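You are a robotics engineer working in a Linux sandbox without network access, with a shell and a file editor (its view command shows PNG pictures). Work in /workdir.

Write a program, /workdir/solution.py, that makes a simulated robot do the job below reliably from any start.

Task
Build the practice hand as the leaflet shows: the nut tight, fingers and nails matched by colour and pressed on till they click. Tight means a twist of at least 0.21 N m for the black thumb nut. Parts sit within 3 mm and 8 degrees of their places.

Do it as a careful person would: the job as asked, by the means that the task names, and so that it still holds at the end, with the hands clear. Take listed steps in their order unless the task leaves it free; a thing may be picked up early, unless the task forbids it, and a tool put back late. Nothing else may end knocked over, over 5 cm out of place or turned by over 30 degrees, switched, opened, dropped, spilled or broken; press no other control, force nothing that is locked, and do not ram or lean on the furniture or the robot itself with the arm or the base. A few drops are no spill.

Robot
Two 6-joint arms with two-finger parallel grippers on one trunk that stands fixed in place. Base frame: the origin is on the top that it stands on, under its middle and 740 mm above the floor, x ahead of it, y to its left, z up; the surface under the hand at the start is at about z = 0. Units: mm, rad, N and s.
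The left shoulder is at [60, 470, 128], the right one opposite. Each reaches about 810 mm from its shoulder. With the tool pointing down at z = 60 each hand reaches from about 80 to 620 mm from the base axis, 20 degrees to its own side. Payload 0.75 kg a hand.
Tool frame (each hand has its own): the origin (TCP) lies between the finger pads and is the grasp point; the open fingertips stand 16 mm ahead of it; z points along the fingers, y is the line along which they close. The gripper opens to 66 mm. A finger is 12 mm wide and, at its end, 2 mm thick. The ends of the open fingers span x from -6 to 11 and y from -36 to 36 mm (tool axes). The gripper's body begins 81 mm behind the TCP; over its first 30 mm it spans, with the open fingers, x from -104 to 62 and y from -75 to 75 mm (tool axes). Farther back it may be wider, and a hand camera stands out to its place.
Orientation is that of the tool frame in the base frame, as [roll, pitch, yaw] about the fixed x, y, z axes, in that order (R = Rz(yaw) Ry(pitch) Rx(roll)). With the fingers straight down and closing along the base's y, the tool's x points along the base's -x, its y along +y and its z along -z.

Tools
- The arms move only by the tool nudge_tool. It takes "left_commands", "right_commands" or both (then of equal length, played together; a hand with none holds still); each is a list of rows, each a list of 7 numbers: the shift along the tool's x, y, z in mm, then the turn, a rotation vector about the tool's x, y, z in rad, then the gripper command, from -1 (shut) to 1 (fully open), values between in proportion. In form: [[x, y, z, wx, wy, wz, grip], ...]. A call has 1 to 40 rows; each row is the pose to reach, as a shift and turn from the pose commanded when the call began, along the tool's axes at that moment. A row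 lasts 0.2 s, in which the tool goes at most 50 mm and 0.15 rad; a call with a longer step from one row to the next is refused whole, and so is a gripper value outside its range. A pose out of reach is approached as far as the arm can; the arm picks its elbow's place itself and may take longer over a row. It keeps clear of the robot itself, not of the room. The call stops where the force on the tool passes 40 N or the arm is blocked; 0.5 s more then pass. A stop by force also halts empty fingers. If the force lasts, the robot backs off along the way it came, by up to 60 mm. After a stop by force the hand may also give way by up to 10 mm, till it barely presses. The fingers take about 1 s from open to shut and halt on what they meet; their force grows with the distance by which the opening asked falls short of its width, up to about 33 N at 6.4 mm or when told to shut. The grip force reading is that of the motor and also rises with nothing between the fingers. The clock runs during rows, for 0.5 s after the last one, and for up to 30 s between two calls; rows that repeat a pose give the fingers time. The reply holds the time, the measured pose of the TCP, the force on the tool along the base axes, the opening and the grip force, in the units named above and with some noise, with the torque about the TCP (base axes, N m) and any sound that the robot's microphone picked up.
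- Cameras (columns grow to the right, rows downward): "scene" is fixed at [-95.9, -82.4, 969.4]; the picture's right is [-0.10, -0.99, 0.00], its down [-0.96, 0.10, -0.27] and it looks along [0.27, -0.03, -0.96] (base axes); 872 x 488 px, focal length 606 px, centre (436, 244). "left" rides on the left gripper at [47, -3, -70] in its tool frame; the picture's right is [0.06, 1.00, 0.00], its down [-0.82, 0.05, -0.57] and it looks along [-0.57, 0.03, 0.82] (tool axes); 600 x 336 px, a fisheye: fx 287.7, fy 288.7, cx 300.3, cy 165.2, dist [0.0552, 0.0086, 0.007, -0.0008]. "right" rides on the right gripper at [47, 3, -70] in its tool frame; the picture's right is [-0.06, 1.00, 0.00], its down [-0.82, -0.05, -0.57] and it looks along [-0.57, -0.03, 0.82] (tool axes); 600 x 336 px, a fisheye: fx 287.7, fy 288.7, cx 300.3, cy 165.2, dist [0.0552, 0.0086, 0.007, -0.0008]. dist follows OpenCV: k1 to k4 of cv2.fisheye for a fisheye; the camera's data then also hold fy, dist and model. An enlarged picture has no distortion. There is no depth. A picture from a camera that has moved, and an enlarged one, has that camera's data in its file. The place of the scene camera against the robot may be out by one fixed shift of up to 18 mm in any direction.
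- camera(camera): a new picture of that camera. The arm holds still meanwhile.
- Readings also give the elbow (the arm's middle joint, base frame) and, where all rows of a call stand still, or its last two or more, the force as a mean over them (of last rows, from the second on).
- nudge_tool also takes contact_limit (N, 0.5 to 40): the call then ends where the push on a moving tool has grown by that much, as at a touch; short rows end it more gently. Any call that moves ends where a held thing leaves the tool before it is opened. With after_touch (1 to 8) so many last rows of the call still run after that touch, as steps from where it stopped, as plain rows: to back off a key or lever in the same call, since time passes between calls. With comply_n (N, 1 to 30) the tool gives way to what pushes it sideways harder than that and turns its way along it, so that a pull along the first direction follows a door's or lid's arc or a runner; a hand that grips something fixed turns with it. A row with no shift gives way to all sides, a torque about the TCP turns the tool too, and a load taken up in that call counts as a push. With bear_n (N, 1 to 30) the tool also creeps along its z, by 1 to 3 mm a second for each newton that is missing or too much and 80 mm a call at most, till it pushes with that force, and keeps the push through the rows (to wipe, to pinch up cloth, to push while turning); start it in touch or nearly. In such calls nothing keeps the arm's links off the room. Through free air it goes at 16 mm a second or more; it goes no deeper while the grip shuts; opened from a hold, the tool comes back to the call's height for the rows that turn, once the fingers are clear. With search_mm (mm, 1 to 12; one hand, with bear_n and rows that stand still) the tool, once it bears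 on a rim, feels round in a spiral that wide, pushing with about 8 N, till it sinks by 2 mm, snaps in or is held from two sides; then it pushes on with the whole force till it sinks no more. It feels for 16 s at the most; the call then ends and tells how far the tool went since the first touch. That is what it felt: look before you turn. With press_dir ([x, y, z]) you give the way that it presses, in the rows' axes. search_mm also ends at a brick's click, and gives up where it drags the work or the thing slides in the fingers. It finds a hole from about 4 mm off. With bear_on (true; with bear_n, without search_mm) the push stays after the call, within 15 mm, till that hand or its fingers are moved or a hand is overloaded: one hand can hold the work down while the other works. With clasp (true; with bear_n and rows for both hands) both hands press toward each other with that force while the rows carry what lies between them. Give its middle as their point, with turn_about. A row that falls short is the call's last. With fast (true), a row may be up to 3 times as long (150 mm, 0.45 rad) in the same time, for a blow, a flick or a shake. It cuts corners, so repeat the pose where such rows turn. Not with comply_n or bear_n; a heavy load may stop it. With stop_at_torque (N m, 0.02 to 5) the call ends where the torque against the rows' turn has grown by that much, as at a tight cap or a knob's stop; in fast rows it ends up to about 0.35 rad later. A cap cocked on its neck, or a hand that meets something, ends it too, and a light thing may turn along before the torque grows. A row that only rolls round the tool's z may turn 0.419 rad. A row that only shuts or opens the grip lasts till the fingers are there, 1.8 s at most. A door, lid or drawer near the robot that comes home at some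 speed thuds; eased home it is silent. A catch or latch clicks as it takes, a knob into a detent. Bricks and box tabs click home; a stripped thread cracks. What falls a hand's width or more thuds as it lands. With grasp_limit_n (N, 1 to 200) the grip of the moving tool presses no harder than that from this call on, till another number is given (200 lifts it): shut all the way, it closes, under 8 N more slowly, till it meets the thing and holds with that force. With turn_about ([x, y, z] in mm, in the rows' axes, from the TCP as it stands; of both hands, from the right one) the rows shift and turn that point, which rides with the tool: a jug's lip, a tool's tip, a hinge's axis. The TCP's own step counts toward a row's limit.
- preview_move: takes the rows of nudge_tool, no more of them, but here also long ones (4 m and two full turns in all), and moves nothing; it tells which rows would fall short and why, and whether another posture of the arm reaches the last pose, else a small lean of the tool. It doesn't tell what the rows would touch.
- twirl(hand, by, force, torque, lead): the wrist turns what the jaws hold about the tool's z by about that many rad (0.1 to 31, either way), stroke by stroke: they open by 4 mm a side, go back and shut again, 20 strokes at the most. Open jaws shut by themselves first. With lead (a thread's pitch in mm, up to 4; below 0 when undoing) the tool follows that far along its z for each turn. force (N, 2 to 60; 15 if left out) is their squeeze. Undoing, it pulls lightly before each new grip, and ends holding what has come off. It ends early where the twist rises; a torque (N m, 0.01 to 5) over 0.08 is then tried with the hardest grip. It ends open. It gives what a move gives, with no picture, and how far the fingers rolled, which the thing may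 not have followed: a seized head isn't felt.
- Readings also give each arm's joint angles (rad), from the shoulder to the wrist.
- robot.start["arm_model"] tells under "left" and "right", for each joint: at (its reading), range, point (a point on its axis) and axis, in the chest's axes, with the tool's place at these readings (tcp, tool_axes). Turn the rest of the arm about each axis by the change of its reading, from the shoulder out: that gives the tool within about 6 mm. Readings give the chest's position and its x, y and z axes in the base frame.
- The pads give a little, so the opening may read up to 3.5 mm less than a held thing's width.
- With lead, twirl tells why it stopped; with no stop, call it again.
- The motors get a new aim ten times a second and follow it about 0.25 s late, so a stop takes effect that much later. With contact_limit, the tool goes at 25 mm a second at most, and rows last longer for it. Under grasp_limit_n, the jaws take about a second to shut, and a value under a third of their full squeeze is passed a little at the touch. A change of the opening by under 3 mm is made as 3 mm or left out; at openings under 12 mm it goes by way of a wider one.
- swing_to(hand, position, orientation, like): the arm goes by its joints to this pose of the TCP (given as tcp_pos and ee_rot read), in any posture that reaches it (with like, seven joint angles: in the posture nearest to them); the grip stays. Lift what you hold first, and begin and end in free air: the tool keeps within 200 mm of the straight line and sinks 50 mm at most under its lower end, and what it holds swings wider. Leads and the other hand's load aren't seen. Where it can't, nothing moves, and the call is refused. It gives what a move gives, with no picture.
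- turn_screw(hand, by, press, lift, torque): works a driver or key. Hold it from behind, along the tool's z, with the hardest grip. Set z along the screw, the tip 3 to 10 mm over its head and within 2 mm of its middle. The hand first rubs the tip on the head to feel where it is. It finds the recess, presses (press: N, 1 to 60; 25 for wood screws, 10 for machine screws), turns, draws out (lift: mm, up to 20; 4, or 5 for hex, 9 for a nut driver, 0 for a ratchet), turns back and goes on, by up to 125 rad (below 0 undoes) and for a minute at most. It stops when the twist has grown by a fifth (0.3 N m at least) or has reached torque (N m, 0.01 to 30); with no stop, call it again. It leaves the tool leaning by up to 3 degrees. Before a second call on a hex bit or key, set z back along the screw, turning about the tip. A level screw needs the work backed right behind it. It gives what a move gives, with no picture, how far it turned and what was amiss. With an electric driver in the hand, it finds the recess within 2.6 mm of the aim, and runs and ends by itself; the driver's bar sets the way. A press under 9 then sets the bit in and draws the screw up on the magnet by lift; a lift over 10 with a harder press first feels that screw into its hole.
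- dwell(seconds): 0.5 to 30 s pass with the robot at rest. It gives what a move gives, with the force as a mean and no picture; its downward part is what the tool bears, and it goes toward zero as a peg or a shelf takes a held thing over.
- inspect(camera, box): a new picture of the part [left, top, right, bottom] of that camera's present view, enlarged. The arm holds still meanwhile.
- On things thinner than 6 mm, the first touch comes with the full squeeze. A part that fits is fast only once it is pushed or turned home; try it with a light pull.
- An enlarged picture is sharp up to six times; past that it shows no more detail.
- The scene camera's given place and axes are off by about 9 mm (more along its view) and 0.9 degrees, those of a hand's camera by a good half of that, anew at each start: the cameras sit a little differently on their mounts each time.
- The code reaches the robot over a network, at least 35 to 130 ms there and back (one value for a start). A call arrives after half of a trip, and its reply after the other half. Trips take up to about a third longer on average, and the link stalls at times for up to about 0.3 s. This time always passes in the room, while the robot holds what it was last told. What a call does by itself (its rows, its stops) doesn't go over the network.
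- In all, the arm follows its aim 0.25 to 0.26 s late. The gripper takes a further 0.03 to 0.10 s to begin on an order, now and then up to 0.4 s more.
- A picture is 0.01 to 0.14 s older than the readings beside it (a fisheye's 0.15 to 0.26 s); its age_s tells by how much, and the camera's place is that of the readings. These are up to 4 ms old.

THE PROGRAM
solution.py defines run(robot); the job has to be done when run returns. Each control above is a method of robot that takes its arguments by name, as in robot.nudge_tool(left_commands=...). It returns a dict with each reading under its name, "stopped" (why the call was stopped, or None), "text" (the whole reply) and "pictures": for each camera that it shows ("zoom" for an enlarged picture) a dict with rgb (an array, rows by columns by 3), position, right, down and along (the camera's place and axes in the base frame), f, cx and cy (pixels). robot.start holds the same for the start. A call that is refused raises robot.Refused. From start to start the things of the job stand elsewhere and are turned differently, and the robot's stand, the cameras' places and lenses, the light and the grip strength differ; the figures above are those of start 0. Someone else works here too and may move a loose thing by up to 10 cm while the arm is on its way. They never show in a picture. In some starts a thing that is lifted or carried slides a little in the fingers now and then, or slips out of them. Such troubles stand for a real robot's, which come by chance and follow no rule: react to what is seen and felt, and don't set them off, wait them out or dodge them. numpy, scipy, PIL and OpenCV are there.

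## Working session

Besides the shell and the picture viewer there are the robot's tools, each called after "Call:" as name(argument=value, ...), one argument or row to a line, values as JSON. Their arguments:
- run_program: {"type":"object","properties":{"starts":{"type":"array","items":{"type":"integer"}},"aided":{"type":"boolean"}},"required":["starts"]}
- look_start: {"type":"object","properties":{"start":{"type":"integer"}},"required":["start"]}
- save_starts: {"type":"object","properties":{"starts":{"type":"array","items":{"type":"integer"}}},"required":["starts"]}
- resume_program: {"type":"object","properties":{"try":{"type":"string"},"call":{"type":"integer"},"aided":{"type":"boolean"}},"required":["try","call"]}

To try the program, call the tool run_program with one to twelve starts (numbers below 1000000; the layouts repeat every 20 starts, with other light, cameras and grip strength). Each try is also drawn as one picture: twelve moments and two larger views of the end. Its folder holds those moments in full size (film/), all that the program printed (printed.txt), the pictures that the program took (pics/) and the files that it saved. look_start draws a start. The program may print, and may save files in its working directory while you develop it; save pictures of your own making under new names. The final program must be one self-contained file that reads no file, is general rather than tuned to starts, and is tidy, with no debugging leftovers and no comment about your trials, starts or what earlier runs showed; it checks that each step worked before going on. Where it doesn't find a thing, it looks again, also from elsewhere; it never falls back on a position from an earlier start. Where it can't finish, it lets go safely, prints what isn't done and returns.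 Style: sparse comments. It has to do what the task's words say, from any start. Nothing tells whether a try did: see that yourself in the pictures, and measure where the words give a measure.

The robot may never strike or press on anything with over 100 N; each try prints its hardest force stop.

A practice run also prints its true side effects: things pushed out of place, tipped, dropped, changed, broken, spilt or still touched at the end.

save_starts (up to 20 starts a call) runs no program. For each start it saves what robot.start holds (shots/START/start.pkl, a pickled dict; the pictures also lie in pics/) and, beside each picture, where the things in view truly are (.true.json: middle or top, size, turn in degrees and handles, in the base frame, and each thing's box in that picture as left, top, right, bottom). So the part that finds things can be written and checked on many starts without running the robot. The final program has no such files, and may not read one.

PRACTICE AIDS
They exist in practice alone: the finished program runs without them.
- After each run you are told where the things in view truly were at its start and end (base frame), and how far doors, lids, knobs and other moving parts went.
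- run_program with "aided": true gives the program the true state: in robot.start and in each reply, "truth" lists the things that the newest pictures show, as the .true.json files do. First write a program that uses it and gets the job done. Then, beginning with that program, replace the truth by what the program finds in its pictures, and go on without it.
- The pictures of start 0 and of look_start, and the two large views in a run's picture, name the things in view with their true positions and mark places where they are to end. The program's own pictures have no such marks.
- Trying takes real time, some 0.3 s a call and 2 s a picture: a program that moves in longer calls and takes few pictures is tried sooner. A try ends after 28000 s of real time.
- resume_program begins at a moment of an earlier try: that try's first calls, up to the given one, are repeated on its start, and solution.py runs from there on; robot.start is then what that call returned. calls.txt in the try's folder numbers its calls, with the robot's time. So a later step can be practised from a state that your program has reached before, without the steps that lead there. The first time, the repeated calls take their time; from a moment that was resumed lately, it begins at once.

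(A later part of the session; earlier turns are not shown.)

```bash
cd /workdir/src; cat vision.py parts.py
```

```text
# ---------------------------------------------------------------- pictures

class Picture:
    def __init__(self, p):
        self.f, self.centre = p["f"], np.array([p["cx"], p["cy"]]) - .5
        self.log = np.log(cv2.GaussianBlur(p["rgb"].astype(np.float32), (0, 0), .8) + 12)
        self.size = np.array(p["rgb"].shape[1::-1])

    def project(self, X):
        return X[..., :2] / np.maximum(X[..., 2:], 1e-3) * self.f + self.centre

    def shows(self, p, border=4):
        return (p > border).all(-1) & (p < self.size - border).all(-1)

    def read(self, p):
        p = p.astype(np.float32)
        return cv2.remap(self.log, p[..., 0], p[..., 1], cv2.INTER_LINEAR, borderMode=cv2.BORDER_REPLICATE)


class View:
    """Pictures from one camera pose, with the (features, pose) pairs that may stand in their way."""

    def __init__(self, pictures, cam, others=()):
        self.pictures, self.cam, self.others = sorted(pictures, key=lambda p: -p.f), cam, list(others)

    def behind(self, others):
        return View(self.pictures, self.cam, self.others + list(others))

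    def colours(self, P):
        X = apply(inv(self.cam), P).reshape(-1, 3)
        out = np.full(X.shape, np.nan, np.float32)
        todo = np.flatnonzero(X[:, 2] > 5)
        for pic in self.pictures:
            p = pic.project(X[todo])
            ok = pic.shows(p, 1)
            p = np.rint(p[ok]).astype(int)
            out[todo[ok]] = pic.log[p[:, 1], p[:, 0]]
            todo = todo[~ok]
        return out.reshape(np.shape(P))


def camera_pose(p):
    return pose(Rot.from_matrix(np.array([p["right"], p["down"], p["along"]]).T).as_matrix(), p["position"])


def fisheye_pixel(c, u, v):
    r = max(np.hypot(u, v), 1e-9)
    t = np.arctan(r)
    d = t * np.polyval([*c["dist"][::-1], 1], t * t) / r
    return c["cx"] + c["f"] * u * d, c["cy"] + c["fy"] * v * d


def fisheye_ray(c, x, y):
    a, b = (x - c["cx"]) / c["f"], (y - c["cy"]) / c["fy"]
    t = d = max(np.hypot(a, b), 1e-9)
    for _ in range(8):
        t = d / np.polyval([*c["dist"][::-1], 1], t * t)
    return a * np.tan(t) / d, b * np.tan(t) / d


def fisheye_box(c, X):
    """A strip of the fisheye picture whose enlargement, a square, holds the camera-frame points."""
    uv = np.clip(X[:, :2] / np.maximum(X[:, 2:], 5), -1.5, 1.5)
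    lo, hi = uv.min(0), uv.max(0)
    u, v = (lo + hi) / 2
    v = np.clip(v, -.58, .58)
    s = min(max(hi[0] - u, hi[1] - v, v - lo[1], .14), 1.6)
    u = np.clip(u, s - 1.65, 1.65 - s)
    x0, x1, y = fisheye_pixel(c, u - s, v)[0], fisheye_pixel(c, u + s, v)[0], fisheye_pixel(c, u, v)[1]
    gain = .7 * c["f"] / (1 + u * u + v * v + s * s)
    for _ in range(14):
        y, x0 = np.clip(y, 5, 331), np.clip(x0, 0, 585)
        x1 = np.clip(x1, x0 + 12, 600)
        box = [x0, y - 5, x1, y + 5]
        P = np.array([fisheye_ray(c, a, b) for a in box[::2] for b in box[1::2]])
        x0 += gain * (u - s - P[:, 0].min())
        x1 += gain * (u + s - P[:, 0].max())
        y += gain * (v - (P[:, 1].min() + P[:, 1].max()) / 2)
    return [int(round(k)) for k in box]


# ---------------------------------------------------------------- edge fitting

class Feature:
    """A flat loop, or the outline of a convex solid. Outward across its edge, tone . log(rgb) rises;
    blend is the weight of a change of any kind. Without a tone it only hides things.
    bore is the radius of a hole that goes from the loop right through the part."""

    def __init__(self, name, verts, tone=None, solid=True, step=1.5, sigma=.08, keep=None, blend=0., bore=0.):
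        self.name, self.verts, self.tone, self.solid = name, np.asarray(verts, float), tone, solid
        self.step, self.sigma, self.keep, self.blend, self.bore = step, sigma, keep, blend, bore
        self.planes = np.unique(ConvexHull(self.verts).equations.round(5), axis=0) if solid else None

    def moved(self, T):
        keep = self.keep and (lambda P: self.keep(apply(inv(T), P)))
        return Feature(self.name, apply(T, self.verts), self.tone, self.solid, self.step, self.sigma, keep, self.blend)

    def outline(self, T):
        """Vertices in clockwise order in the picture, for the part at T in the camera's frame."""
        X = apply(T, self.verts)
        d = unit(X.mean(0))
        if (X @ d).min() < 1:
            return None
        if not self.solid:
            facing = unit(np.cross(X - X[0], np.roll(X, -1, 0) - X[0]).sum(0)) @ d < -.15
            return self.verts[::-1] if facing else None
        a = unit(np.cross([0, 1, .01], d))
        return self.verts[ConvexHull(np.c_[X @ a, X @ np.cross(d, a)] / (X @ d)[:, None]).vertices]

    def samples(self, T):
        V = None if self.tone is None else self.outline(T)
        if V is None:
            return np.zeros((0, 3)), np.zeros((0, 3))
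        P, along = walk(V, self.step)
        ok = self.keep(P) if self.keep else slice(None)
        return P[ok], along[ok]


def walk(V, step):
    sides = np.roll(V, -1, 0) - V
    ends = np.r_[0, np.cumsum(np.linalg.norm(sides, axis=1))]
    n = max(int(ends[-1] / step), 6)
    s = (np.arange(n) + .5) * ends[-1] / n
    k = np.searchsorted(ends, s) - 1
    return V[k] + unit(sides[k]) * (s - ends[k])[:, None], unit(sides[k])


def hidden(X, things, margin=.4, skip=None):
    """Which camera-frame points lie behind a solid of the (features, pose) pairs, or in line with a jaw."""
    out = np.zeros(len(X), bool)
    near = 1 - (4 * margin + .5) / np.linalg.norm(X, axis=1)
    for feats, T in things:
        back = inv(T)
        eye, P = back[:3, 3], apply(back, X)
        blocked = np.ones(len(X), bool)
        for f in (f for f in feats if f.bore):
            middle = f.verts.mean(0)
            passes = [eye + (P - eye) * np.minimum((z - eye[2]) / (P[:, 2:] - eye[2] - 1e-9), 1) for z in (0, middle[2])]
            blocked &= np.linalg.norm((passes - middle)[..., :2], axis=2).max(0) > f.bore - margin
        for f in feats:
            if f.solid and f is not skip:
                a = f.planes[:, :3] @ eye + f.planes[:, 3] - margin
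                b = (P - eye) @ f.planes[:, :3].T
                t = -a / np.where(np.abs(b) < 1e-9, 1e-9, b)
                enter = np.where(b < 0, t, 0).max(1)
                out |= blocked & (enter < np.where(b >= 0, t, np.inf).min(1)) & (enter < near + (f.name == "jaw"))
    return out


def sample_edges(view, feats, T, margin):
    """Rows of: point, direction, tone, blend, sigma and feature number, for the edges in sight."""
    back = inv(view.cam)
    rows = [np.zeros((0, 12))]
    for k, f in enumerate(feats):
        P, along = f.samples(back @ T)
        if len(P):
            ok = ~hidden(apply(back @ T, P), [(feats, back @ T)], .1, f)
            rows.append(np.c_[P, along, np.tile([*f.tone, f.blend, f.sigma, k], (len(P), 1))][ok])
    S = np.vstack(rows)
    X = apply(back @ T, S[:, :3])
    return S[(X[:, 2] > 10) & ~hidden(X, [(f, back @ U) for f, U in view.others], margin)]


def response(slope, S):
    return np.einsum("nsc,nc->ns", slope, S[:, 6:9]) + S[:, 9:10] * np.sqrt(np.square(slope).mean(2))


def find_edges(view, S, T, reach):
    """Searches across each sampled edge, reach mm either way; gives the plane through the eye and what it finds."""
    T = inv(view.cam) @ T
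    X, X2 = apply(T, S[:, :3]), apply(T, S[:, :3] + .1 * S[:, 3:6])
    n = len(X)
    plane, strength, grain, seen = np.zeros((n, 3)), np.zeros(n), np.ones(n), np.zeros(n, bool)
    for pic in view.pictures:
        k = np.flatnonzero(pic.shows(pic.project(X)) & ~seen)
        if len(k) == 0:
            continue
        seen[k] = True
        p = pic.project(X[k])
        t = unit(pic.project(X2[k]) - p)
        out = np.c_[t[:, 1], -t[:, 0]]
        m = unit(np.cross(X[k], X2[k]))
        px_mm = pic.f / X[k, 2] / np.hypot(m[:, 0], m[:, 1])
        span = np.maximum(reach * px_mm, 2.5)
        half = int(np.clip(span.max(), 5, 24))
        step = np.maximum(span / half, .5)
        line = p[:, None] + (np.arange(-half - 2, half + 3) * step[:, None])[..., None] * out[:, None]
        profile = sum(pic.read(line + a * t[:, None]) for a in (-1.5, 0, 1.5)) / 3
        slope = (profile[:, 2:] - profile[:, :-2]) / np.minimum(step, 1.5)[:, None, None]
        g = response(slope, S[k])
        peak = np.where((g[:, 1:-1] >= g[:, :-2]) & (g[:, 1:-1] >= g[:, 2:]), g[:, 1:-1], 0)
        places, r = np.arange(-half, half + 1), np.arange(len(k))
        best = np.argmax(peak * np.exp(-.7 * (places / half) ** 2), 1)
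        # the logarithm finds an edge in any light, but shifts it toward the dark side
        g = response(slope * np.exp(profile[:, 1:-1] - profile[r, best + 2, None]), S[k])
        top = np.argmax(np.where(np.abs(places + half - best[:, None]) * step[:, None] <= 2, g[:, 1:-1], -9), 1)
        a, b, c = g[r, top], g[r, top + 1], g[r, top + 2]
        d = (top - half + np.clip((c - a) / np.maximum(2 * (2 * b - a - c), 1e-6), -.5, .5)) * step
        q = (p + d[:, None] * out - pic.centre) / pic.f
        plane[k] = unit(np.c_[out, -(q * out).sum(1)])
        strength[k], grain[k] = peak[r, best], np.maximum(step / 2, 1) / px_mm
    return plane @ view.cam[:3, :3].T, strength, grain, seen


class Fit:
    def __init__(self, T, names, good):
        self.T, self.names, self.good = T, names, good

    def count(self, *names):
        return int(self.good[np.isin(self.names, names)].sum() if names else self.good.sum())

    def share(self, *names):
        return self.count(*names) / max(np.isin(self.names, names).sum() if names else len(self.names), 6)


def fit(views, feats, T, prior, reach=3., centre=None, pivot=(0, 0, 0)):
    """Refines a part's pose T. prior: sigmas (mm, degrees) of the pivot about the pose centre, in the part's axes."""
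    A = np.eye(6)
    A[:3, 3:] = np.cross(np.eye(3), pivot).T
    W0 = A.T @ np.diag(1 / np.square(np.r_[prior[:3], np.multiply(prior[3:], DEG)])) @ A
    centre = T if centre is None else centre
    reaches = [reach, reach]
    while reaches[-1] > .5:
        reaches.append(max(reaches[-1] * .55, .5))
    for reach in reaches + [.5]:
        rows = []
        for view in views:
            S = sample_edges(view, feats, T, .3 + reach / 3)
            m, strength, grain, seen = find_edges(view, S, T, reach)
            rows.append(np.c_[S[:, :3], m, m @ view.cam[:3, 3], np.hypot(S[:, 10], .35 * grain),
                              np.clip(strength / EDGE_FLOOR - 1, 0, 1), S[:, 11]][seen])
        E = np.vstack(rows)
        P, m, level, sigma, trust = E[:, :3], E[:, 3:6], E[:, 6], E[:, 7], E[:, 8]
        for cut in (2 * reach, reach, reach * .6, reach * .4):
            e = (apply(T, P) * m).sum(1) - level
            w = trust * np.clip(1 - (e / np.maximum(cut, 3 * sigma)) ** 2, 0, 1) ** 2 / (sigma ** 2 + (reach / 10) ** 2)
            local = m @ T[:3, :3]
            J = np.c_[local, np.cross(P, local)]
            H = J.T @ (J * w[:, None]) / 4 + W0
            T = T @ twist(-np.linalg.solve(H, J.T @ (w * e) / 4 + W0 @ untwist(inv(centre) @ T)))
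    names = np.array([f.name for f in feats])[E[:, 9].astype(int)]
    return Fit(T, names, (trust > .3) & (np.abs(e) < 2.5 * sigma))


EDGE_FLOOR = .04


# ---------------------------------------------------------------- coarse search

def probes(loop, gap, tone, n, weight=1., keep=None):
    """Rows of: point inside, point outside, tone and weight, round an anticlockwise flat loop."""
    P, along = walk(loop, np.linalg.norm(np.roll(loop, -1, 0) - loop, axis=1).sum() / (n + .5))
    out = np.cross(along, [0, 0, 1]) * gap
    rows = np.c_[P - out, P + out, np.tile([*tone, 0], (len(P), 1))]
    rows = rows[keep(P)] if keep else rows
    rows[:, 9] = weight / len(rows)
    return rows


def contrast(view, rows, poses):
    """How well the probes match at each pose, from -1 to 1."""
    out = []
    for k in range(0, len(poses), 2000):
        T = poses[k:k + 2000]
        a, b = (view.colours(P @ T[:, :3, :3].transpose(0, 2, 1) + T[:, None, :3, 3]) for P in (rows[:, :3], rows[:, 3:6]))
        c = np.nan_to_num(np.einsum("npc,pc->np", b - a, rows[:, 6:9]))
        out.append(np.tanh(c / .25) @ rows[:, 9] / rows[:, 9].sum())
    return np.concatenate(out)


def scatter(sigma, n, about=(0, 0, 0)):
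    v = RANDOM.normal(size=(n, 6)) * np.r_[sigma[:3], np.multiply(sigma[3:], DEG)]
    v[0] = 0
    D = np.tile(np.eye(4), (n, 1, 1))
    D[:, :3, :3] = Rot.from_rotvec(v[:, 3:]).as_matrix()
    D[:, :3, 3] = v[:, :3] + about - D[:, :3, :3] @ np.asarray(about, float)
    return D


def best_poses(view, rows, poses, count, apart):
    """Numbers of the best matching poses that differ from each other."""
    score = contrast(view, rows, poses)
    order = np.argsort(-score)[:600]
    marks = rows[::max(len(rows) // 6, 1), :3] @ poses[order, :3, :3].transpose(0, 2, 1) + poses[order, None, :3, 3]
    out = []
    while len(order) and len(out) < count:
        out.append(order[0])
        far = np.linalg.norm(marks - marks[0], axis=2).max(1) > apart
        order, marks = order[far], marks[far]
    return out


def polish(view, rows, T, sigma, about):
    for scale in (1, .6, .35):
        poses = T @ scatter(np.multiply(sigma, scale), 250, about)
        poses = poses[np.argsort(-contrast(view, rows, poses))[:8]]
        T = poses[0] @ twist(np.mean([untwist(inv(poses[0]) @ U) for U in poses], 0))
    return T


def round_spots(view, area, z, radius, tone, count):
    """Middles of the clearest round patches at height z; area is x0, x1, y0, y1."""
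    xs, ys = np.meshgrid(np.arange(*area[:2]), np.arange(*area[2:]))
    level = np.einsum("yxc,c->yx", view.colours(np.stack([xs, ys, np.full(xs.shape, z)], -1)), tone)
    pad, gap = int(radius * 1.5 + 3), max(1.5, .3 * radius)
    level = np.pad(level, pad, constant_values=np.nan)
    score = np.zeros(xs.shape, np.float32)
    for d in ring(0, 0, 0, 1, 12):
        (i, j), (k, m) = (pad + np.rint(d[1::-1] * r).astype(int) for r in (radius - gap, radius + gap))
        c = level[k:k + xs.shape[0], m:m + xs.shape[1]] - level[i:i + xs.shape[0], j:j + xs.shape[1]]
        score += np.tanh(np.nan_to_num(c) / .3)
    score = cv2.GaussianBlur(score, (0, 0), .8)
    peaks = np.argwhere((score >= cv2.dilate(score, np.ones((7, 7), np.uint8))) & (score > 1.5))
    peaks = peaks[np.argsort(-score[tuple(peaks.T)])[:count]]
    return [np.array([xs[i, j], ys[i, j], z]) for i, j in peaks]


RANDOM = np.random.default_rng(0)


# ---------------------------------------------------------------- the parts (mm, each in its own frame)

DARK, LIGHT, SKIN, NONE = (1 / 3,) * 3, (-1 / 3,) * 3, (-.6, 0, .6), (0, 0, 0)
TONES = {"blue": (.6, 0, -.6), "green": (.5, -.7, .2), "yellow": (0, -.7, .7), "orange": (-.6, 0, .6),
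         "pink": (-.5, 1, -.5)}
HUES = dict(zip(TONES, (208, 105, 60, 22, 330)))
PEGS = {c: flat(x, y, 0, a * DEG) for c, (x, y, a) in zip(TONES, (
    (-47.1, 48, 122), (-106.5, 35.35, 156), (-113.25, 12.1, 172), (-113.25, -12.1, 188), (-106.5, -35.35, 204)))}
SLOT_AT = dict(zip(TONES, (38, 54, 63, 57, 40)))
FINGER_WIDTH = dict(zip(TONES, (18.3, 16.7, 16.7, 16.3, 15.1)))
POSTS = ((-86, 20, 37.7), (-86, -20, 37.7), (-66.7, 79.4, 41.7), (-154.9, 56.9, 41.7), (-174.5, 20.8, 41.7),
         (-168.6, -19.85, 41.7), (-142.1, -51.2, 41.7))
PIN, BOARD_TOP, PLATE_TOP, WASHER_RAIL, NAIL_STAND = -37, 8, 18, 16, 22
STUD_TOP, NUT_SEAT, THREAD, PITCH = 80, 62, 7.5, 1.25


class Part:
    """features: what is fitted; probes, marks: what is searched for; keys: features that must match;
    period: the turn after which it looks the same; width: where it is gripped;
    home: its place in its parent's frame; rise: how far over that it first meets stud, peg or slot."""

    def __init__(self, name, features, probes, marks, keys, period=360, width=0, parent=None, home=None, rise=0, colour=None):
        self.name, self.features, self.probes, self.marks = name, features, np.vstack(probes), marks
        self.keys, self.period, self.width, self.opening = keys, period * DEG, width, min(width + 14, 66)
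        self.parent, self.home, self.rise, self.colour = parent, home, rise, colour
        V = np.vstack([f.verts for f in features])
        self.hull = V[ConvexHull(V).vertices]
        self.middle = (V.min(0) + V.max(0)) / 2
        self.size = np.linalg.norm(V - self.middle, axis=1).max()

    def match(self, result):
        return np.prod([result.share(*key.split()) for key in self.keys]) ** (1 / len(self.keys))


def hole(x, z, r, tone=DARK, blend=0.):
    return Feature("hole", ring(x, 0, z, r), tone, False, 1, blend=blend, bore=r)


def make_plate():
    edge = rect(-84.5, 0, 17.6, 235, 190, 19.8)
    F = [Feature("edge", prism(edge, BOARD_TOP), DARK, step=4, sigma=.15)]
    for x, y, z in POSTS:
        F += [Feature("post", prism(ring(x, y, z - .5, 4.5, 20), 16), DARK, step=2, sigma=.15,
                      keep=lambda P, z=z: (P[:, 2] > 19) & (P[:, 2] < z - 2)),
              Feature("top", ring(x, y, z, 3.5, 20), LIGHT, False, 2, .2)]
    for x, top, dark, r in ((0, STUD_TOP, 52, 3), (PIN, 61, 48, 2.4)):
        F += [Feature("post", prism(ring(x, 0, top - 1, 4, 20), 16), DARK, step=2, sigma=.15,
                      keep=lambda P, z=dark: (P[:, 2] > 19) & (P[:, 2] < z)),
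              Feature("stud" if x == 0 else "pin", ring(x, 0, top, r), LIGHT, False, .6)]
    return Part("plate", F, [probes(rect(-84.5, 0, 14, 235, 190, 20), gap, DARK, 36) for gap in (5, 14)], [],
                ["edge", "post top"])


def make_block():
    pink = TONES["pink"]
    F = [Feature("edge", prism(rect(0, 0, 19.9, 73.8, 45.8), .1), pink, step=2)]
    F += [hole(x, 20, 4.6) for x in (-18.5, 18.5)]
    P = [probes(rect(0, 0, 13, 74, 46), 6, pink, 24, 2)] + [probes(ring(x, 0, 20, 4.6), 2.5, DARK, 6) for x in (-18.5, 18.5)]
    return Part("pink block", F, P, [((18.5, 0, 20), 4.6, DARK), ((0, 0, 16), 29, pink)], ["edge", "hole"],
                180, 46, PLATE, shift(PIN / 2, 0, PLATE_TOP), 62)


def make_palm():
    back = [section(x, w, 0, h, .12, y) for x, y, w, h in
            ((-10, 0, 55, 22), (-55, -2.3, 73.4, 17.5), (-90, -.3, 80.4, 16.9), (-98, 0, 67, 16.8), (-103.3, 0, 23.6, 16.5))]
    wrist = [section(20.7, 35, 3.3, 18.7, .12), section(15.7, 48.3, 0, 22, .12), section(-12, 50.4, 0, 22, .12)]
    F = [hole(0, 22, 4.55), hole(PIN, 22, 4.55),
         Feature("edge", np.vstack(wrist), SKIN, step=2, sigma=.4, keep=lambda P: P[:, 0] > -3),
         Feature("edge", np.vstack(back), SKIN, step=3, sigma=.4,
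                 keep=lambda P: (P[:, 0] < -57) | ((P[:, 1] < 0) & (P[:, 0] < -14))),
         Feature("ball", prism(np.array([[-50, 30, 0], [-31, 44, 0], [-8, 25, 0], [-30, 10, 0]]), 18))]
    P = [probes(ring(x, 0, 22, 4.5), 2.5, DARK, 6, 1.5) for x in (0, PIN)]
    for c, T in PEGS.items():
        peg = np.vstack([rect(0, 0, 10.7, 6.4, 3.5, .2, 2), prism(rect(0, 0, 10.2, 7.4, 4.5, .6, 2), 3.7)])
        F += [Feature("peg", peg, TONES[c], step=.8, keep=lambda P: P[:, 2] > 4.7).moved(T),
              Feature("tab", prism(rect(-.2, 0, 3.7, 24, 12.6, .8, 2), 0), SKIN, sigma=.2, keep=lambda P: P[:, 0] > 0).moved(T)]
        P.append(probes(apply(T, rect(0, 0, 8, 8, 6)), 2.5, TONES[c], 6))
    return Part("palm", F, P, [((x, 0, 22), 4.5, DARK) for x in (0, PIN)], ["hole", "peg"],
                360, 50, PLATE, shift(z=38), 42)


def make_washer():
    F = [Feature("edge", prism(ring(0, 0, 2, 11, 36), 0), NONE, step=1.2, blend=1),
         hole(0, 2, 4.3, NONE, 1)]
    P = [probes(ring(0, 0, 2, 11), 2, LIGHT, 12), probes(ring(0, 0, 2, 4.3), 2, DARK, 8)]
    return Part("washer", F, P, [((0, 0, 2), 11, LIGHT), ((0, 0, 2), 4.3, DARK)], ["edge", "hole"],
                0, 22, PLATE, shift(z=60), 20)


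def make_nut():
    F = [Feature("edge", prism(ring(0, 0, 15, 15, 12), 5), np.multiply(DARK, .5), blend=.6),
         Feature("face", ring(0, 0, 15, 15, 12), NONE, False, 2, blend=1),
         hole(0, 15, 4.3, np.multiply(DARK, .5), .8), Feature("hub", prism(ring(0, 0, 5, 8, 12), 0))]
    P = [probes(ring(0, 0, 10.5, 15.3), 5, DARK, 16, 2), probes(ring(0, 0, 15, 4.3), 2, DARK, 8)]
    return Part("thumb nut", F, P, [((0, 0, 10.5), 15.3, DARK)], ["edge", "hole"],
                30, 29, PLATE, shift(z=NUT_SEAT + THREAD), STUD_TOP - NUT_SEAT - THREAD)


def make_finger(c):
    s, w = SLOT_AT[c], FINGER_WIDTH[c]
    body = [section(x, k * w, z0, z1, .66) for x, k, z0, z1 in
            ((-8.6, .75, 2.1, 14.8), (-6.1, 1, 0, 16.6), (s / 2, 1.02, 0, 16.3), (s - 10, .95, 0, 14.3))]
    tip = [section(s + x, k * w, z0, z1, .66) for x, k, z0, z1 in
           ((-12, .95, 0, 12), (4, .94, 0, 12), (8.5, .83, .7, 11.3), (11.7, .43, 3.5, 9.2))]
    F = [Feature("dot", ring(0, 0, 16.8, 3.95), np.multiply(TONES[c], .7), False, 1, blend=.4),
         Feature("slot", rect(s, 0, 12, 8.58, 4.55), DARK, False, 1, blend=.3),
         Feature("edge", np.vstack(body), SKIN, sigma=.3, keep=lambda P: P[:, 0] < s - 12),
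         Feature("edge", np.vstack(tip), SKIN, sigma=.3, keep=lambda P: P[:, 0] > s - 6)]
    P = [probes(ring(0, 0, 16.8, 4), 2, TONES[c], 8), probes(rect(s, 0, 12, 8.4, 4.4), 2, DARK, 8),
         probes(rect(s / 2 + 1.5, 0, 9, s + 21, w + 1, 6), 3.5, SKIN, 16)]
    return Part(c + " finger", F, P, [((0, 0, 16.8), 4, TONES[c]), ((s, 0, 12), 3.2, DARK)], ["dot", "slot"],
                360, w, PALM, shift(z=4) @ PEGS[c], 6.7, c)


def make_nail(finger):
    c, V, a = finger.colour, [], np.linspace(0, np.pi, 15)
    for x in (0, .15, .5, 1, 1.7, 2.5, 3.7, 5, 6.5, 8, 10, 12, 14, 17, 29.4):
        wide, high = ((1 - (1 - min(x / r, 1)) ** e + 1e-4) ** (1 / e) for r, e in ((17, 2.36), (20, 3.3)))
        y = (8 - .015 * max(x - 13, 0)) * wide * np.sign(np.cos(a)) * np.abs(np.cos(a)) ** .75
        z = 5.6 * high * np.abs(np.sin(a)) ** 1.6
        V.append(np.c_[x - 8.8 + .23 * z * (x > 29), y, z])
    V = np.vstack(V)
    rim = V[ConvexHull(V[:, :2]).vertices] * [1, 1, 0] + [0, 0, 2]
    return Part(c + " nail", [Feature("edge", V, np.multiply(TONES[c], .6), step=1, blend=.5)],
                [probes(rim, gap, TONES[c], 20) for gap in (1.5, 3)], [((6, 0, 3), 12, TONES[c])], ["edge"],
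                360, 15.8, finger, shift(SLOT_AT[c], 0, 12), 6, c)


def jaws(width, tone=DARK):
    """The gripper as its own camera sees it, in the tool's frame."""
    tip = [[x, y, 16] for x in (-2.7, 8.35) for y in (0, 1.56)]
    end = [[x, y, -14] for x in (-13.5, 13.32) for y in (3.06, 15.13)]
    wedge = tip + [np.multiply(b, 2) - a for a, b in zip(tip, end)]
    root = [[x, y, z] for x in (-28, 26) for y in (7, 44) for z in (-30, -80)]
    F = [Feature("rail", prism(rect(-42, 0, -76, 124, 200), -110))]
    for side in (-1, 1):
        a, b, c = ((np.array(V, float) + [0, width / 2 - .1, 0]) * [1, side, 1] for V in (tip + end, wedge, root))
        F += [Feature("jaw%d" % side, a, tone, step=.7, keep=lambda P: P[:, 2] > -8)] if tone else \
            [Feature("jaw", b), Feature("jaw", c)]
    return F


PLATE = make_plate()
BLOCK, PALM, WASHER, NUT = make_block(), make_palm(), make_washer(), make_nut()
FINGERS = [make_finger(c) for c in TONES]
NAILS = [make_nail(f) for f in FINGERS]
ORDER = [BLOCK, PALM, WASHER, NUT] + FINGERS + NAILS
```

```bash
cd /workdir/src; cat find.py dbg.py
```

```text
# ---------------------------------------------------------------- finding things

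GOOD, FAIR, POOR = .6, .48, .35


def outline_probes(view, feats, T, gap, most=90):
    S = sample_edges(view, feats, T, 1.5)
    S = S[np.abs(S[:, 6:9]).sum(1) > 0]
    S = S[np.isfinite(view.colours(apply(T, S[:, :3]))[:, 0])]
    S = S[::len(S) // most + 1]
    out = gap * unit(np.cross(S[:, 3:6], S[:, :3] - (inv(T) @ view.cam)[:3, 3]))
    return np.c_[S[:, :3] - out, S[:, :3] + out, S[:, 6:9], 1 / np.sqrt(S[:, 10])]


def refind(view, feats, T, sigma, pivot=(0, 0, 0), match=Fit.share, gap=1.5):
    """Fits a thing known to be near T; where that matches badly, from other starting poses too."""
    best = fit([view], feats, T, sigma, min(max(sigma[:2]) * 1.3, 3), pivot=pivot)
    if match(best) < .85:
        rows = outline_probes(view, feats, T, gap)
        if len(rows) > 8:
            poses = T @ scatter(sigma, 3000, pivot)
            for k in best_poses(view, rows, poses, 3, 2 * gap):
                U = polish(view, rows, poses[k], np.multiply(sigma, .3), pivot)
                best = max(best, fit([view], feats, U, sigma, 1.5, T, pivot), key=match)
    return best


def levelled(T, about):
    return pose(rz(yaw_of(T)), apply(T, about) - rz(yaw_of(T)) @ about)


def fit_lying(view, part, T, reach=2.5):
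    """Fits a part that lies free; it counts as level unless a tilt explains the picture better."""
    loose = fit([view], part.features, T, (8, 8, 5, 7, 7, 10), reach, pivot=part.middle)
    if tilt_of(loose.T) > 25 * DEG and part.match(loose) > GOOD:
        return loose
    level = fit([view], part.features, levelled(loose.T, part.middle), (8, 8, 3, .4, .4, 10), 2, pivot=part.middle)
    tilted = tilt_of(loose.T) > 3 * DEG and loose.count() > 1.06 * level.count()
    return loose if tilted or part.match(loose) > part.match(level) + .1 else level


def colour_at(view, P):
    rgb = np.exp(view.colours(P)) - 12
    rgb = rgb[np.isfinite(rgb[:, 0])]
    hue = np.angle((rgb @ np.exp(2j * np.pi / 3 * np.arange(3))).sum())
    return min(HUES, key=lambda c: abs(wrap(HUES[c] * DEG - hue)))


def search(view, part, area, floor, avoid=()):
    """The best match of a part within area (x0, x1, y0, y1) that is not at a place to avoid, or None."""
    yaws = np.arange(0, part.period or 1e-3, min(2.2 / part.size, 10 * DEG))
    tilts = [np.eye(3)]
    if part in FINGERS:
        tilts += [ry(a * DEG) for a in (-21, -11, 11, 21)]
    if part is NUT:
        tilts += [rotv(36 * DEG * d) for d in ring(0, 0, 0, 1, 12)]
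    if part in NAILS and floor != NAIL_STAND:
        tilts += [ry(20 * DEG)]
    turns = np.array([rz(a) @ R for a in yaws for R in tilts])
    poses = []
    for point, radius, tone in part.marks:
        for spot in round_spots(view, area, floor + point[2], radius, tone, int(np.clip((area[1] - area[0]) / 16, 3, 14))):
            T = np.tile(np.eye(4), (len(turns), 1, 1))
            T[:, :3, :3], T[:, :3, 3] = turns, spot - turns @ point
            poses.append(T)
    if not poses:
        return None
    poses = np.concatenate(poses)
    middles = poses[:, :2, :3] @ part.middle + poses[:, :2, 3]
    for place, radius in avoid:
        free = np.linalg.norm(middles - place[:2], axis=1) > radius
        poses, middles = poses[free], middles[free]
    best, best_score = None, 0
    for k in best_poses(view, part.probes, poses, 4, 8) if len(poses) else ():
        T = polish(view, part.probes, poses[k], (1.2, 1.2, 2, 2.5, 2.5, 80 / part.size), part.middle)
        if contrast(view, part.probes, T[None])[0] < .8 * best_score:
            continue
        result = fit_lying(view, part, T)
        score = contrast(view, part.probes, result.T[None])[0]
        if part.match(result) > .45 and score > .2 and score * part.match(result) > best_score \
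                and (not part.colour or colour_at(view, apply(result.T, ring(*part.marks[0][0], 2.5, 12))) == part.colour):
            best, best_score = result, score * part.match(result)
    return best


def search_plate(view, poses):
    found = []
    for k in best_poses(view, PLATE.probes, poses, 4, 15):
        T = polish(view, PLATE.probes, poses[k], (5, 5, 5, 1.5, 1.5, 2), PLATE.middle)
        found.append(fit([view], PLATE.features, T, (20, 20, 20, 4, 4, 5), 7, pivot=PLATE.middle))
        if PLATE.match(found[-1]) > .8:
            break
    return max(found, key=PLATE.match)


def ball(point, radius):
    return np.asarray(point, float) + radius * np.vstack([np.eye(3), -np.eye(3), ring(0, 0, 0, 1, 4, np.pi / 4)])


def around(part, T, margin):
    return (apply(T, part.hull)[:, None] + ball((0, 0, 0), margin)).reshape(-1, 3)


def calibrate_camera(arm):
    """Finds where the hand's camera truly sits, from the outline of the jaws."""
    view = arm.look(apply(arm.tool, np.vstack([ball((0, s * (arm.width / 2 + 3), 8), 20) for s in (-1, 1)])))
    view, feats = View(view.pictures, arm.given_mount), jaws(arm.width)
    rows = outline_probes(view, feats, np.eye(4), 1.)
    grid = np.mgrid[-16:16.1:1, -16:16.1:1, -16:16.1:4].reshape(3, -1).T
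    poses = np.array([shift(*d) for d in grid @ arm.given_mount[:3, :3].T])
    best = max((fit([view], feats, poses[k], (10, 10, 10, .4, .4, .4), 1.5, pivot=TIP)
                for k in best_poses(view, rows, poses, 3, 2)), key=Fit.count)
    if min(best.share("jaw-1"), best.share("jaw1")) < .8:
        return False
    arm.mount = inv(best.T) @ arm.given_mount
    return True


def calibrate_joints(arm, sightings, mount):
    """Fits the joints' zero errors and the arm's place to (motor angles, true camera pose) pairs; gives the misfit."""
    sigma = np.r_[25, 25, 1, np.multiply([.1, .1, 4, .01, 3, 3, 3, 3, 3], DEG), .1, .1, .1, np.full(3, .2 * DEG)]

    def model(x):
        x = x * sigma
        return arm.shoulder @ twist(x[:6]), x[6:12], twist(x[12:]) @ mount

    def misfit(x):
        base, offset, cam = model(x)
        errors = [untwist(cam @ inv(seen) @ base @ forward(q + offset)) for q, seen in sightings]
        return np.r_[np.ravel(errors / np.repeat([.7, .12 * DEG], 3)), x]

    result = least_squares(misfit, np.zeros(18), loss="soft_l1", f_scale=2)
    arm.base, arm.offset, arm.mount = model(result.x)
    return np.abs(result.fun[:-18]).max()




import pickle, time, os, traceback
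class Rec:
    def __init__(s, robot):
        s.r, s.start, s.Refused, s.log, s.n = robot, robot.start, robot.Refused, [], 0
        s.log.append(('start', {}, {k: v for k, v in robot.start.items() if k != 'pictures'}))
        s.log[0][2]['pictures'] = {k: {a: b for a, b in p.items() if a != 'rgb'} for k, p in robot.start['pictures'].items()}
        s.pics = 0; REC[:] = [s]
    def __getattr__(s, name):
        def call(**k):
            s.n += 1
            try: r = getattr(s.r, name)(**k)
            except s.Refused as e:
                note('REFUSED', s.n, name, str(e)[:200]); s.log.append((name, k, str(e))); raise
            o = {a: b for a, b in r.items() if a != 'pictures'}
            if r.get('pictures'):
                s.pics += 1
                o['pictures'] = {a: dict({c: d for c, d in p.items() if c != 'rgb'}, n=s.pics) for a, p in r['pictures'].items()}
            s.log.append((name, k, o))
            if r.get('stopped'): note('STOP', s.n, name, r['stopped'][:110])
            odd = [l for l in r['text'].split('\n') if name not in ('inspect', 'camera') and not 'every row' in l and not l.startswith(('t:', 'left_', 'right_', 'chest')) and 'joints allow' not in l and not l.startswith(('stops so far', 'stopped in row'))]
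            if odd: note('  #', s.n, name, ' / '.join(odd)[:400])
            return r
        return call
    def save(s): pickle.dump(s.log, open('log.pkl', 'wb'))
REC = []
np.set_printoptions(precision=2, suppress=True, linewidth=200, legacy='1.25')
ALL = [PLATE] + ORDER; BY = {p.name: p for p in ALL}
def checkpoint(job, tag):
    n = job.robot.n + getattr(job, 'n0', 0)
    st = dict(arms={a.name: {k: v for k, v in vars(a).items() if k not in ('robot', 'lens', 'reply', 'load')} for a in job.arms},
              load={a.name: a.load and a.load.name for a in job.arms}, todo=[p.name for p in job.todo], dropped=[p.name for p in job.dropped],
              scene_cam=job.scene_cam, at={p.name: T for p, T in job.at.items()}, built={p.name: T for p, T in job.built.items()},
              scene_lens=dict(job.scene_lens), lens={a.name: {k: v for k, v in a.lens.items() if k != 'rgb'} for a in job.arms}, n=n)
    st['scene_lens']['rgb'] = st['scene_lens']['rgb'][:, :, :0]
    pickle.dump(st, open(f'st_{tag}.pkl', 'wb')); note(f'== {tag} call {n} cpu {time.process_time():.0f}')
def restore(robot, path):
    st = pickle.load(open(path, 'rb'))
    robot.start = dict(robot.start, pictures=dict(st['lens'], scene=st['scene_lens']))
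    for a in st['arms']:
        if a + '_tcp_pos' not in robot.start:
            robot.start.update({k: v for k, v in robot.r.dwell(seconds=.5).items() if k != 'pictures'}); robot.n += 1
    job = Job(robot); job.n0 = st['n']; job.scene_cam = st['scene_cam']
    for a in job.arms: vars(a).update(st['arms'][a.name]); a.load = BY.get(st.get('load', {}).get(a.name))
    job.at = {BY[k]: v for k, v in st['at'].items()}; job.built = {BY[k]: v for k, v in st['built'].items()}
    job.todo = [BY[k] for k in st['todo']] if 'todo' in st else [p for p in ORDER if p not in job.built]
    job.dropped = {BY[k] for k in st.get('dropped', ())}
    return job
VIEWS = [0]
def show(view, things, tag):
    ims = []
    for pic in view.pictures[:3]:
        im = np.ascontiguousarray(np.clip(np.exp(pic.log) - 12, 0, 255).astype(np.uint8))
        for feats, T in things:
            S = sample_edges(view, feats, T, .4); p = pic.project(apply(inv(view.cam) @ T, S[:, :3]))
            for q in p[pic.shows(p, 0)]: cv2.circle(im, (int(q[0] * 16), int(q[1] * 16)), 16, (0, 255, 255), -1, cv2.LINE_AA, 4)
        ims.append(im)
    VIEWS[0] += 1; os.makedirs('ov', exist_ok=True)
    cv2.imwrite(f'ov/{VIEWS[0]:03d}_{tag.replace(" ", "_")}.jpg', np.hstack(ims)[:, :, ::-1], [1, 80]); return VIEWS[0]
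def u6(T): return untwist(T) / np.repeat([1, DEG], 3)
def note(*a): print(*a, file=open('notes.txt', 'a'))
_refind, _search = refind, search
def refind(view, feats, T, sigma, pivot=(0, 0, 0), *a, **k):
    r = _refind(view, feats, T, sigma, pivot, *a, **k)
    name = next((p.name for p in ALL if p.features is feats), 'asm'); n = show(view, [(feats, r.T)], name)
    note(f'  ov{n} {name} {r.share():.2f} d', u6(inv(T @ shift(*pivot)) @ r.T @ shift(*pivot)), ' '.join(f'{x} {r.count(x)}/{(r.names == x).sum()}' for x in dict.fromkeys(r.names)))
    return r
def search(view, part, area, floor, *a, **k):
    r = _search(view, part, area, floor, *a, **k)
    n = show(view, [(part.features, r.T)] if r else [], part.name) if view.pictures[0].size[0] == 600 else '-'
    col = r and part in FINGERS and colour_at(view, apply(r.T, ring(0, 0, 16.8, 2, 8)))
    note(f'  ov{n} search {part.name} floor {floor:.0f}', r and (apply(r.T, part.middle), round(yaw_of(r.T) / DEG, 1), round(tilt_of(r.T) / DEG, 1), round(part.match(r), 2), col))
    return r
def spy(cls, name, after, before=None):
    f = getattr(cls, name) if cls else globals()[name]
    def g(*a, **k):
        n = REC[0].n
        if before: before(*a, **k)
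        try: r = f(*a, **k)
        except Exception as e:
            if name in ('pick', 'insert', 'measure_parent', 'get_ready', 'build'): note('EXC', name, repr(e), 'call', REC[0].n, 'tips', [x.tip for x in a[0].arms])
            if name in ('get_ready', 'build') and not isinstance(e, Trouble): print(traceback.format_exc()[-900:])
            raise
        if after: after(r, REC[0].n - n, *a, **k)
        return r
    setattr(cls, name, g) if cls else globals().update({name: g})
spy(Arm, 'settle', lambda ok, n, s, T, point=TIP, *a, **k: note('  settle', ok, n, np.array(s.miss(T, point)), logr(s.tool[:3, :3] @ T[:3, :3].T) / DEG, (s.slack * 1000).round().astype(int).tolist()))
spy(Arm, 'sink', lambda ok, n, s, *a, **k: note('    sink', s.tip, s.force, s.width))
spy(Job, 'lower', lambda r, n, s, arm, *a: note('  lower', round(r, 1), arm.force))
spy(Job, 'pick', lambda r, n, s, arm, part: note('picked', part.name, 'width', arm.width, 'tip in part', apply(inv(arm.held), TIP), 'tilt', round(tilt_of(DOWN @ arm.held) / DEG, 1), 'camera x', round(inv(arm.held)[0, 0], 2)))
spy(Job, 'descend', lambda r, n, s, arm, T: note('  descend', np.array(arm.miss(T))))
spy(Job, 'offset', lambda r, n, s, arm, part, *a: note('offset', part.name, r is not None and r / np.repeat([1, DEG], 3), 'clicked', arm.clicked))
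spy(Job, 'press', lambda r, n, s, part, place, f: note('pressed', part.name, r, 'place', (s.at[PLATE] @ place)[:3, 3]))
spy(Arm, 'push', lambda ok, n, s, d, *a: note('    push', round(d, 1), s.tip, s.force, s.width))
spy(Job, 'plug', lambda r, n, s, arm, seat, point, home: note('plug', r, u6(inv(s.at[PLATE] @ home) @ arm.tool @ arm.held)))
spy(Job, 'plug', None, lambda s, arm, seat, point, home: CUR.update(seat=seat, point=point, R=(s.at[PLATE] @ home)[:3, :3]))
CUR = {}
spy(Arm, 'creep', lambda ok, n, s, d: CUR and s.load and s.load.colour and note('  touch', CUR['R'].T @ (apply(s.tool, CUR['point']) - apply(CUR['seat'], CUR['point'])), s.force[2]))
spy(Job, 'grip_nut', lambda r, n, s, arm, o: note('  nut', u6(s.built[NUT])[2:5], arm.width, s.at[PLATE][:2, 3]))
spy(Job, 'tighten', lambda r, n, s, arm, f: note('tighten', r, 'friction', f, np.array([l[2]['right_torque'][2] for l in REC[0].log[-n:]])))
spy(Job, 'put_on', None, lambda s, part: checkpoint(s, part.name.replace(' ', '_')))
spy(Job, 'choose_grip', lambda r, n, s, arm, part: r[0] > -3 and note('  grip', arm.name, round(r[0], 2), u6(r[1])[:3], round(tilt_of(r[1] @ DOWN) / DEG), r[2]))
spy(Job, 'screw_down', None, lambda s, arm: checkpoint(s, 'screw'))
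spy(Job, 'finish', None, lambda s: checkpoint(s, 'end'))
spy(Job, 'find_plate', lambda r, n, s: note('plate', u6(s.at[PLATE])))
spy(None, 'calibrate_joints', lambda r, n, arm, *a: note('  calibrated', arm.name, round(r, 1), arm.offset / DEG, arm.mount[:3, 3]))
for _n in ('insert', 'measure_parent', 'get_ready', 'build'): spy(Job, _n, None)
_run = run
def run(robot):
    robot = Rec(robot)
    try: globals().get('test', _run)(robot)
    finally: robot.save()
```

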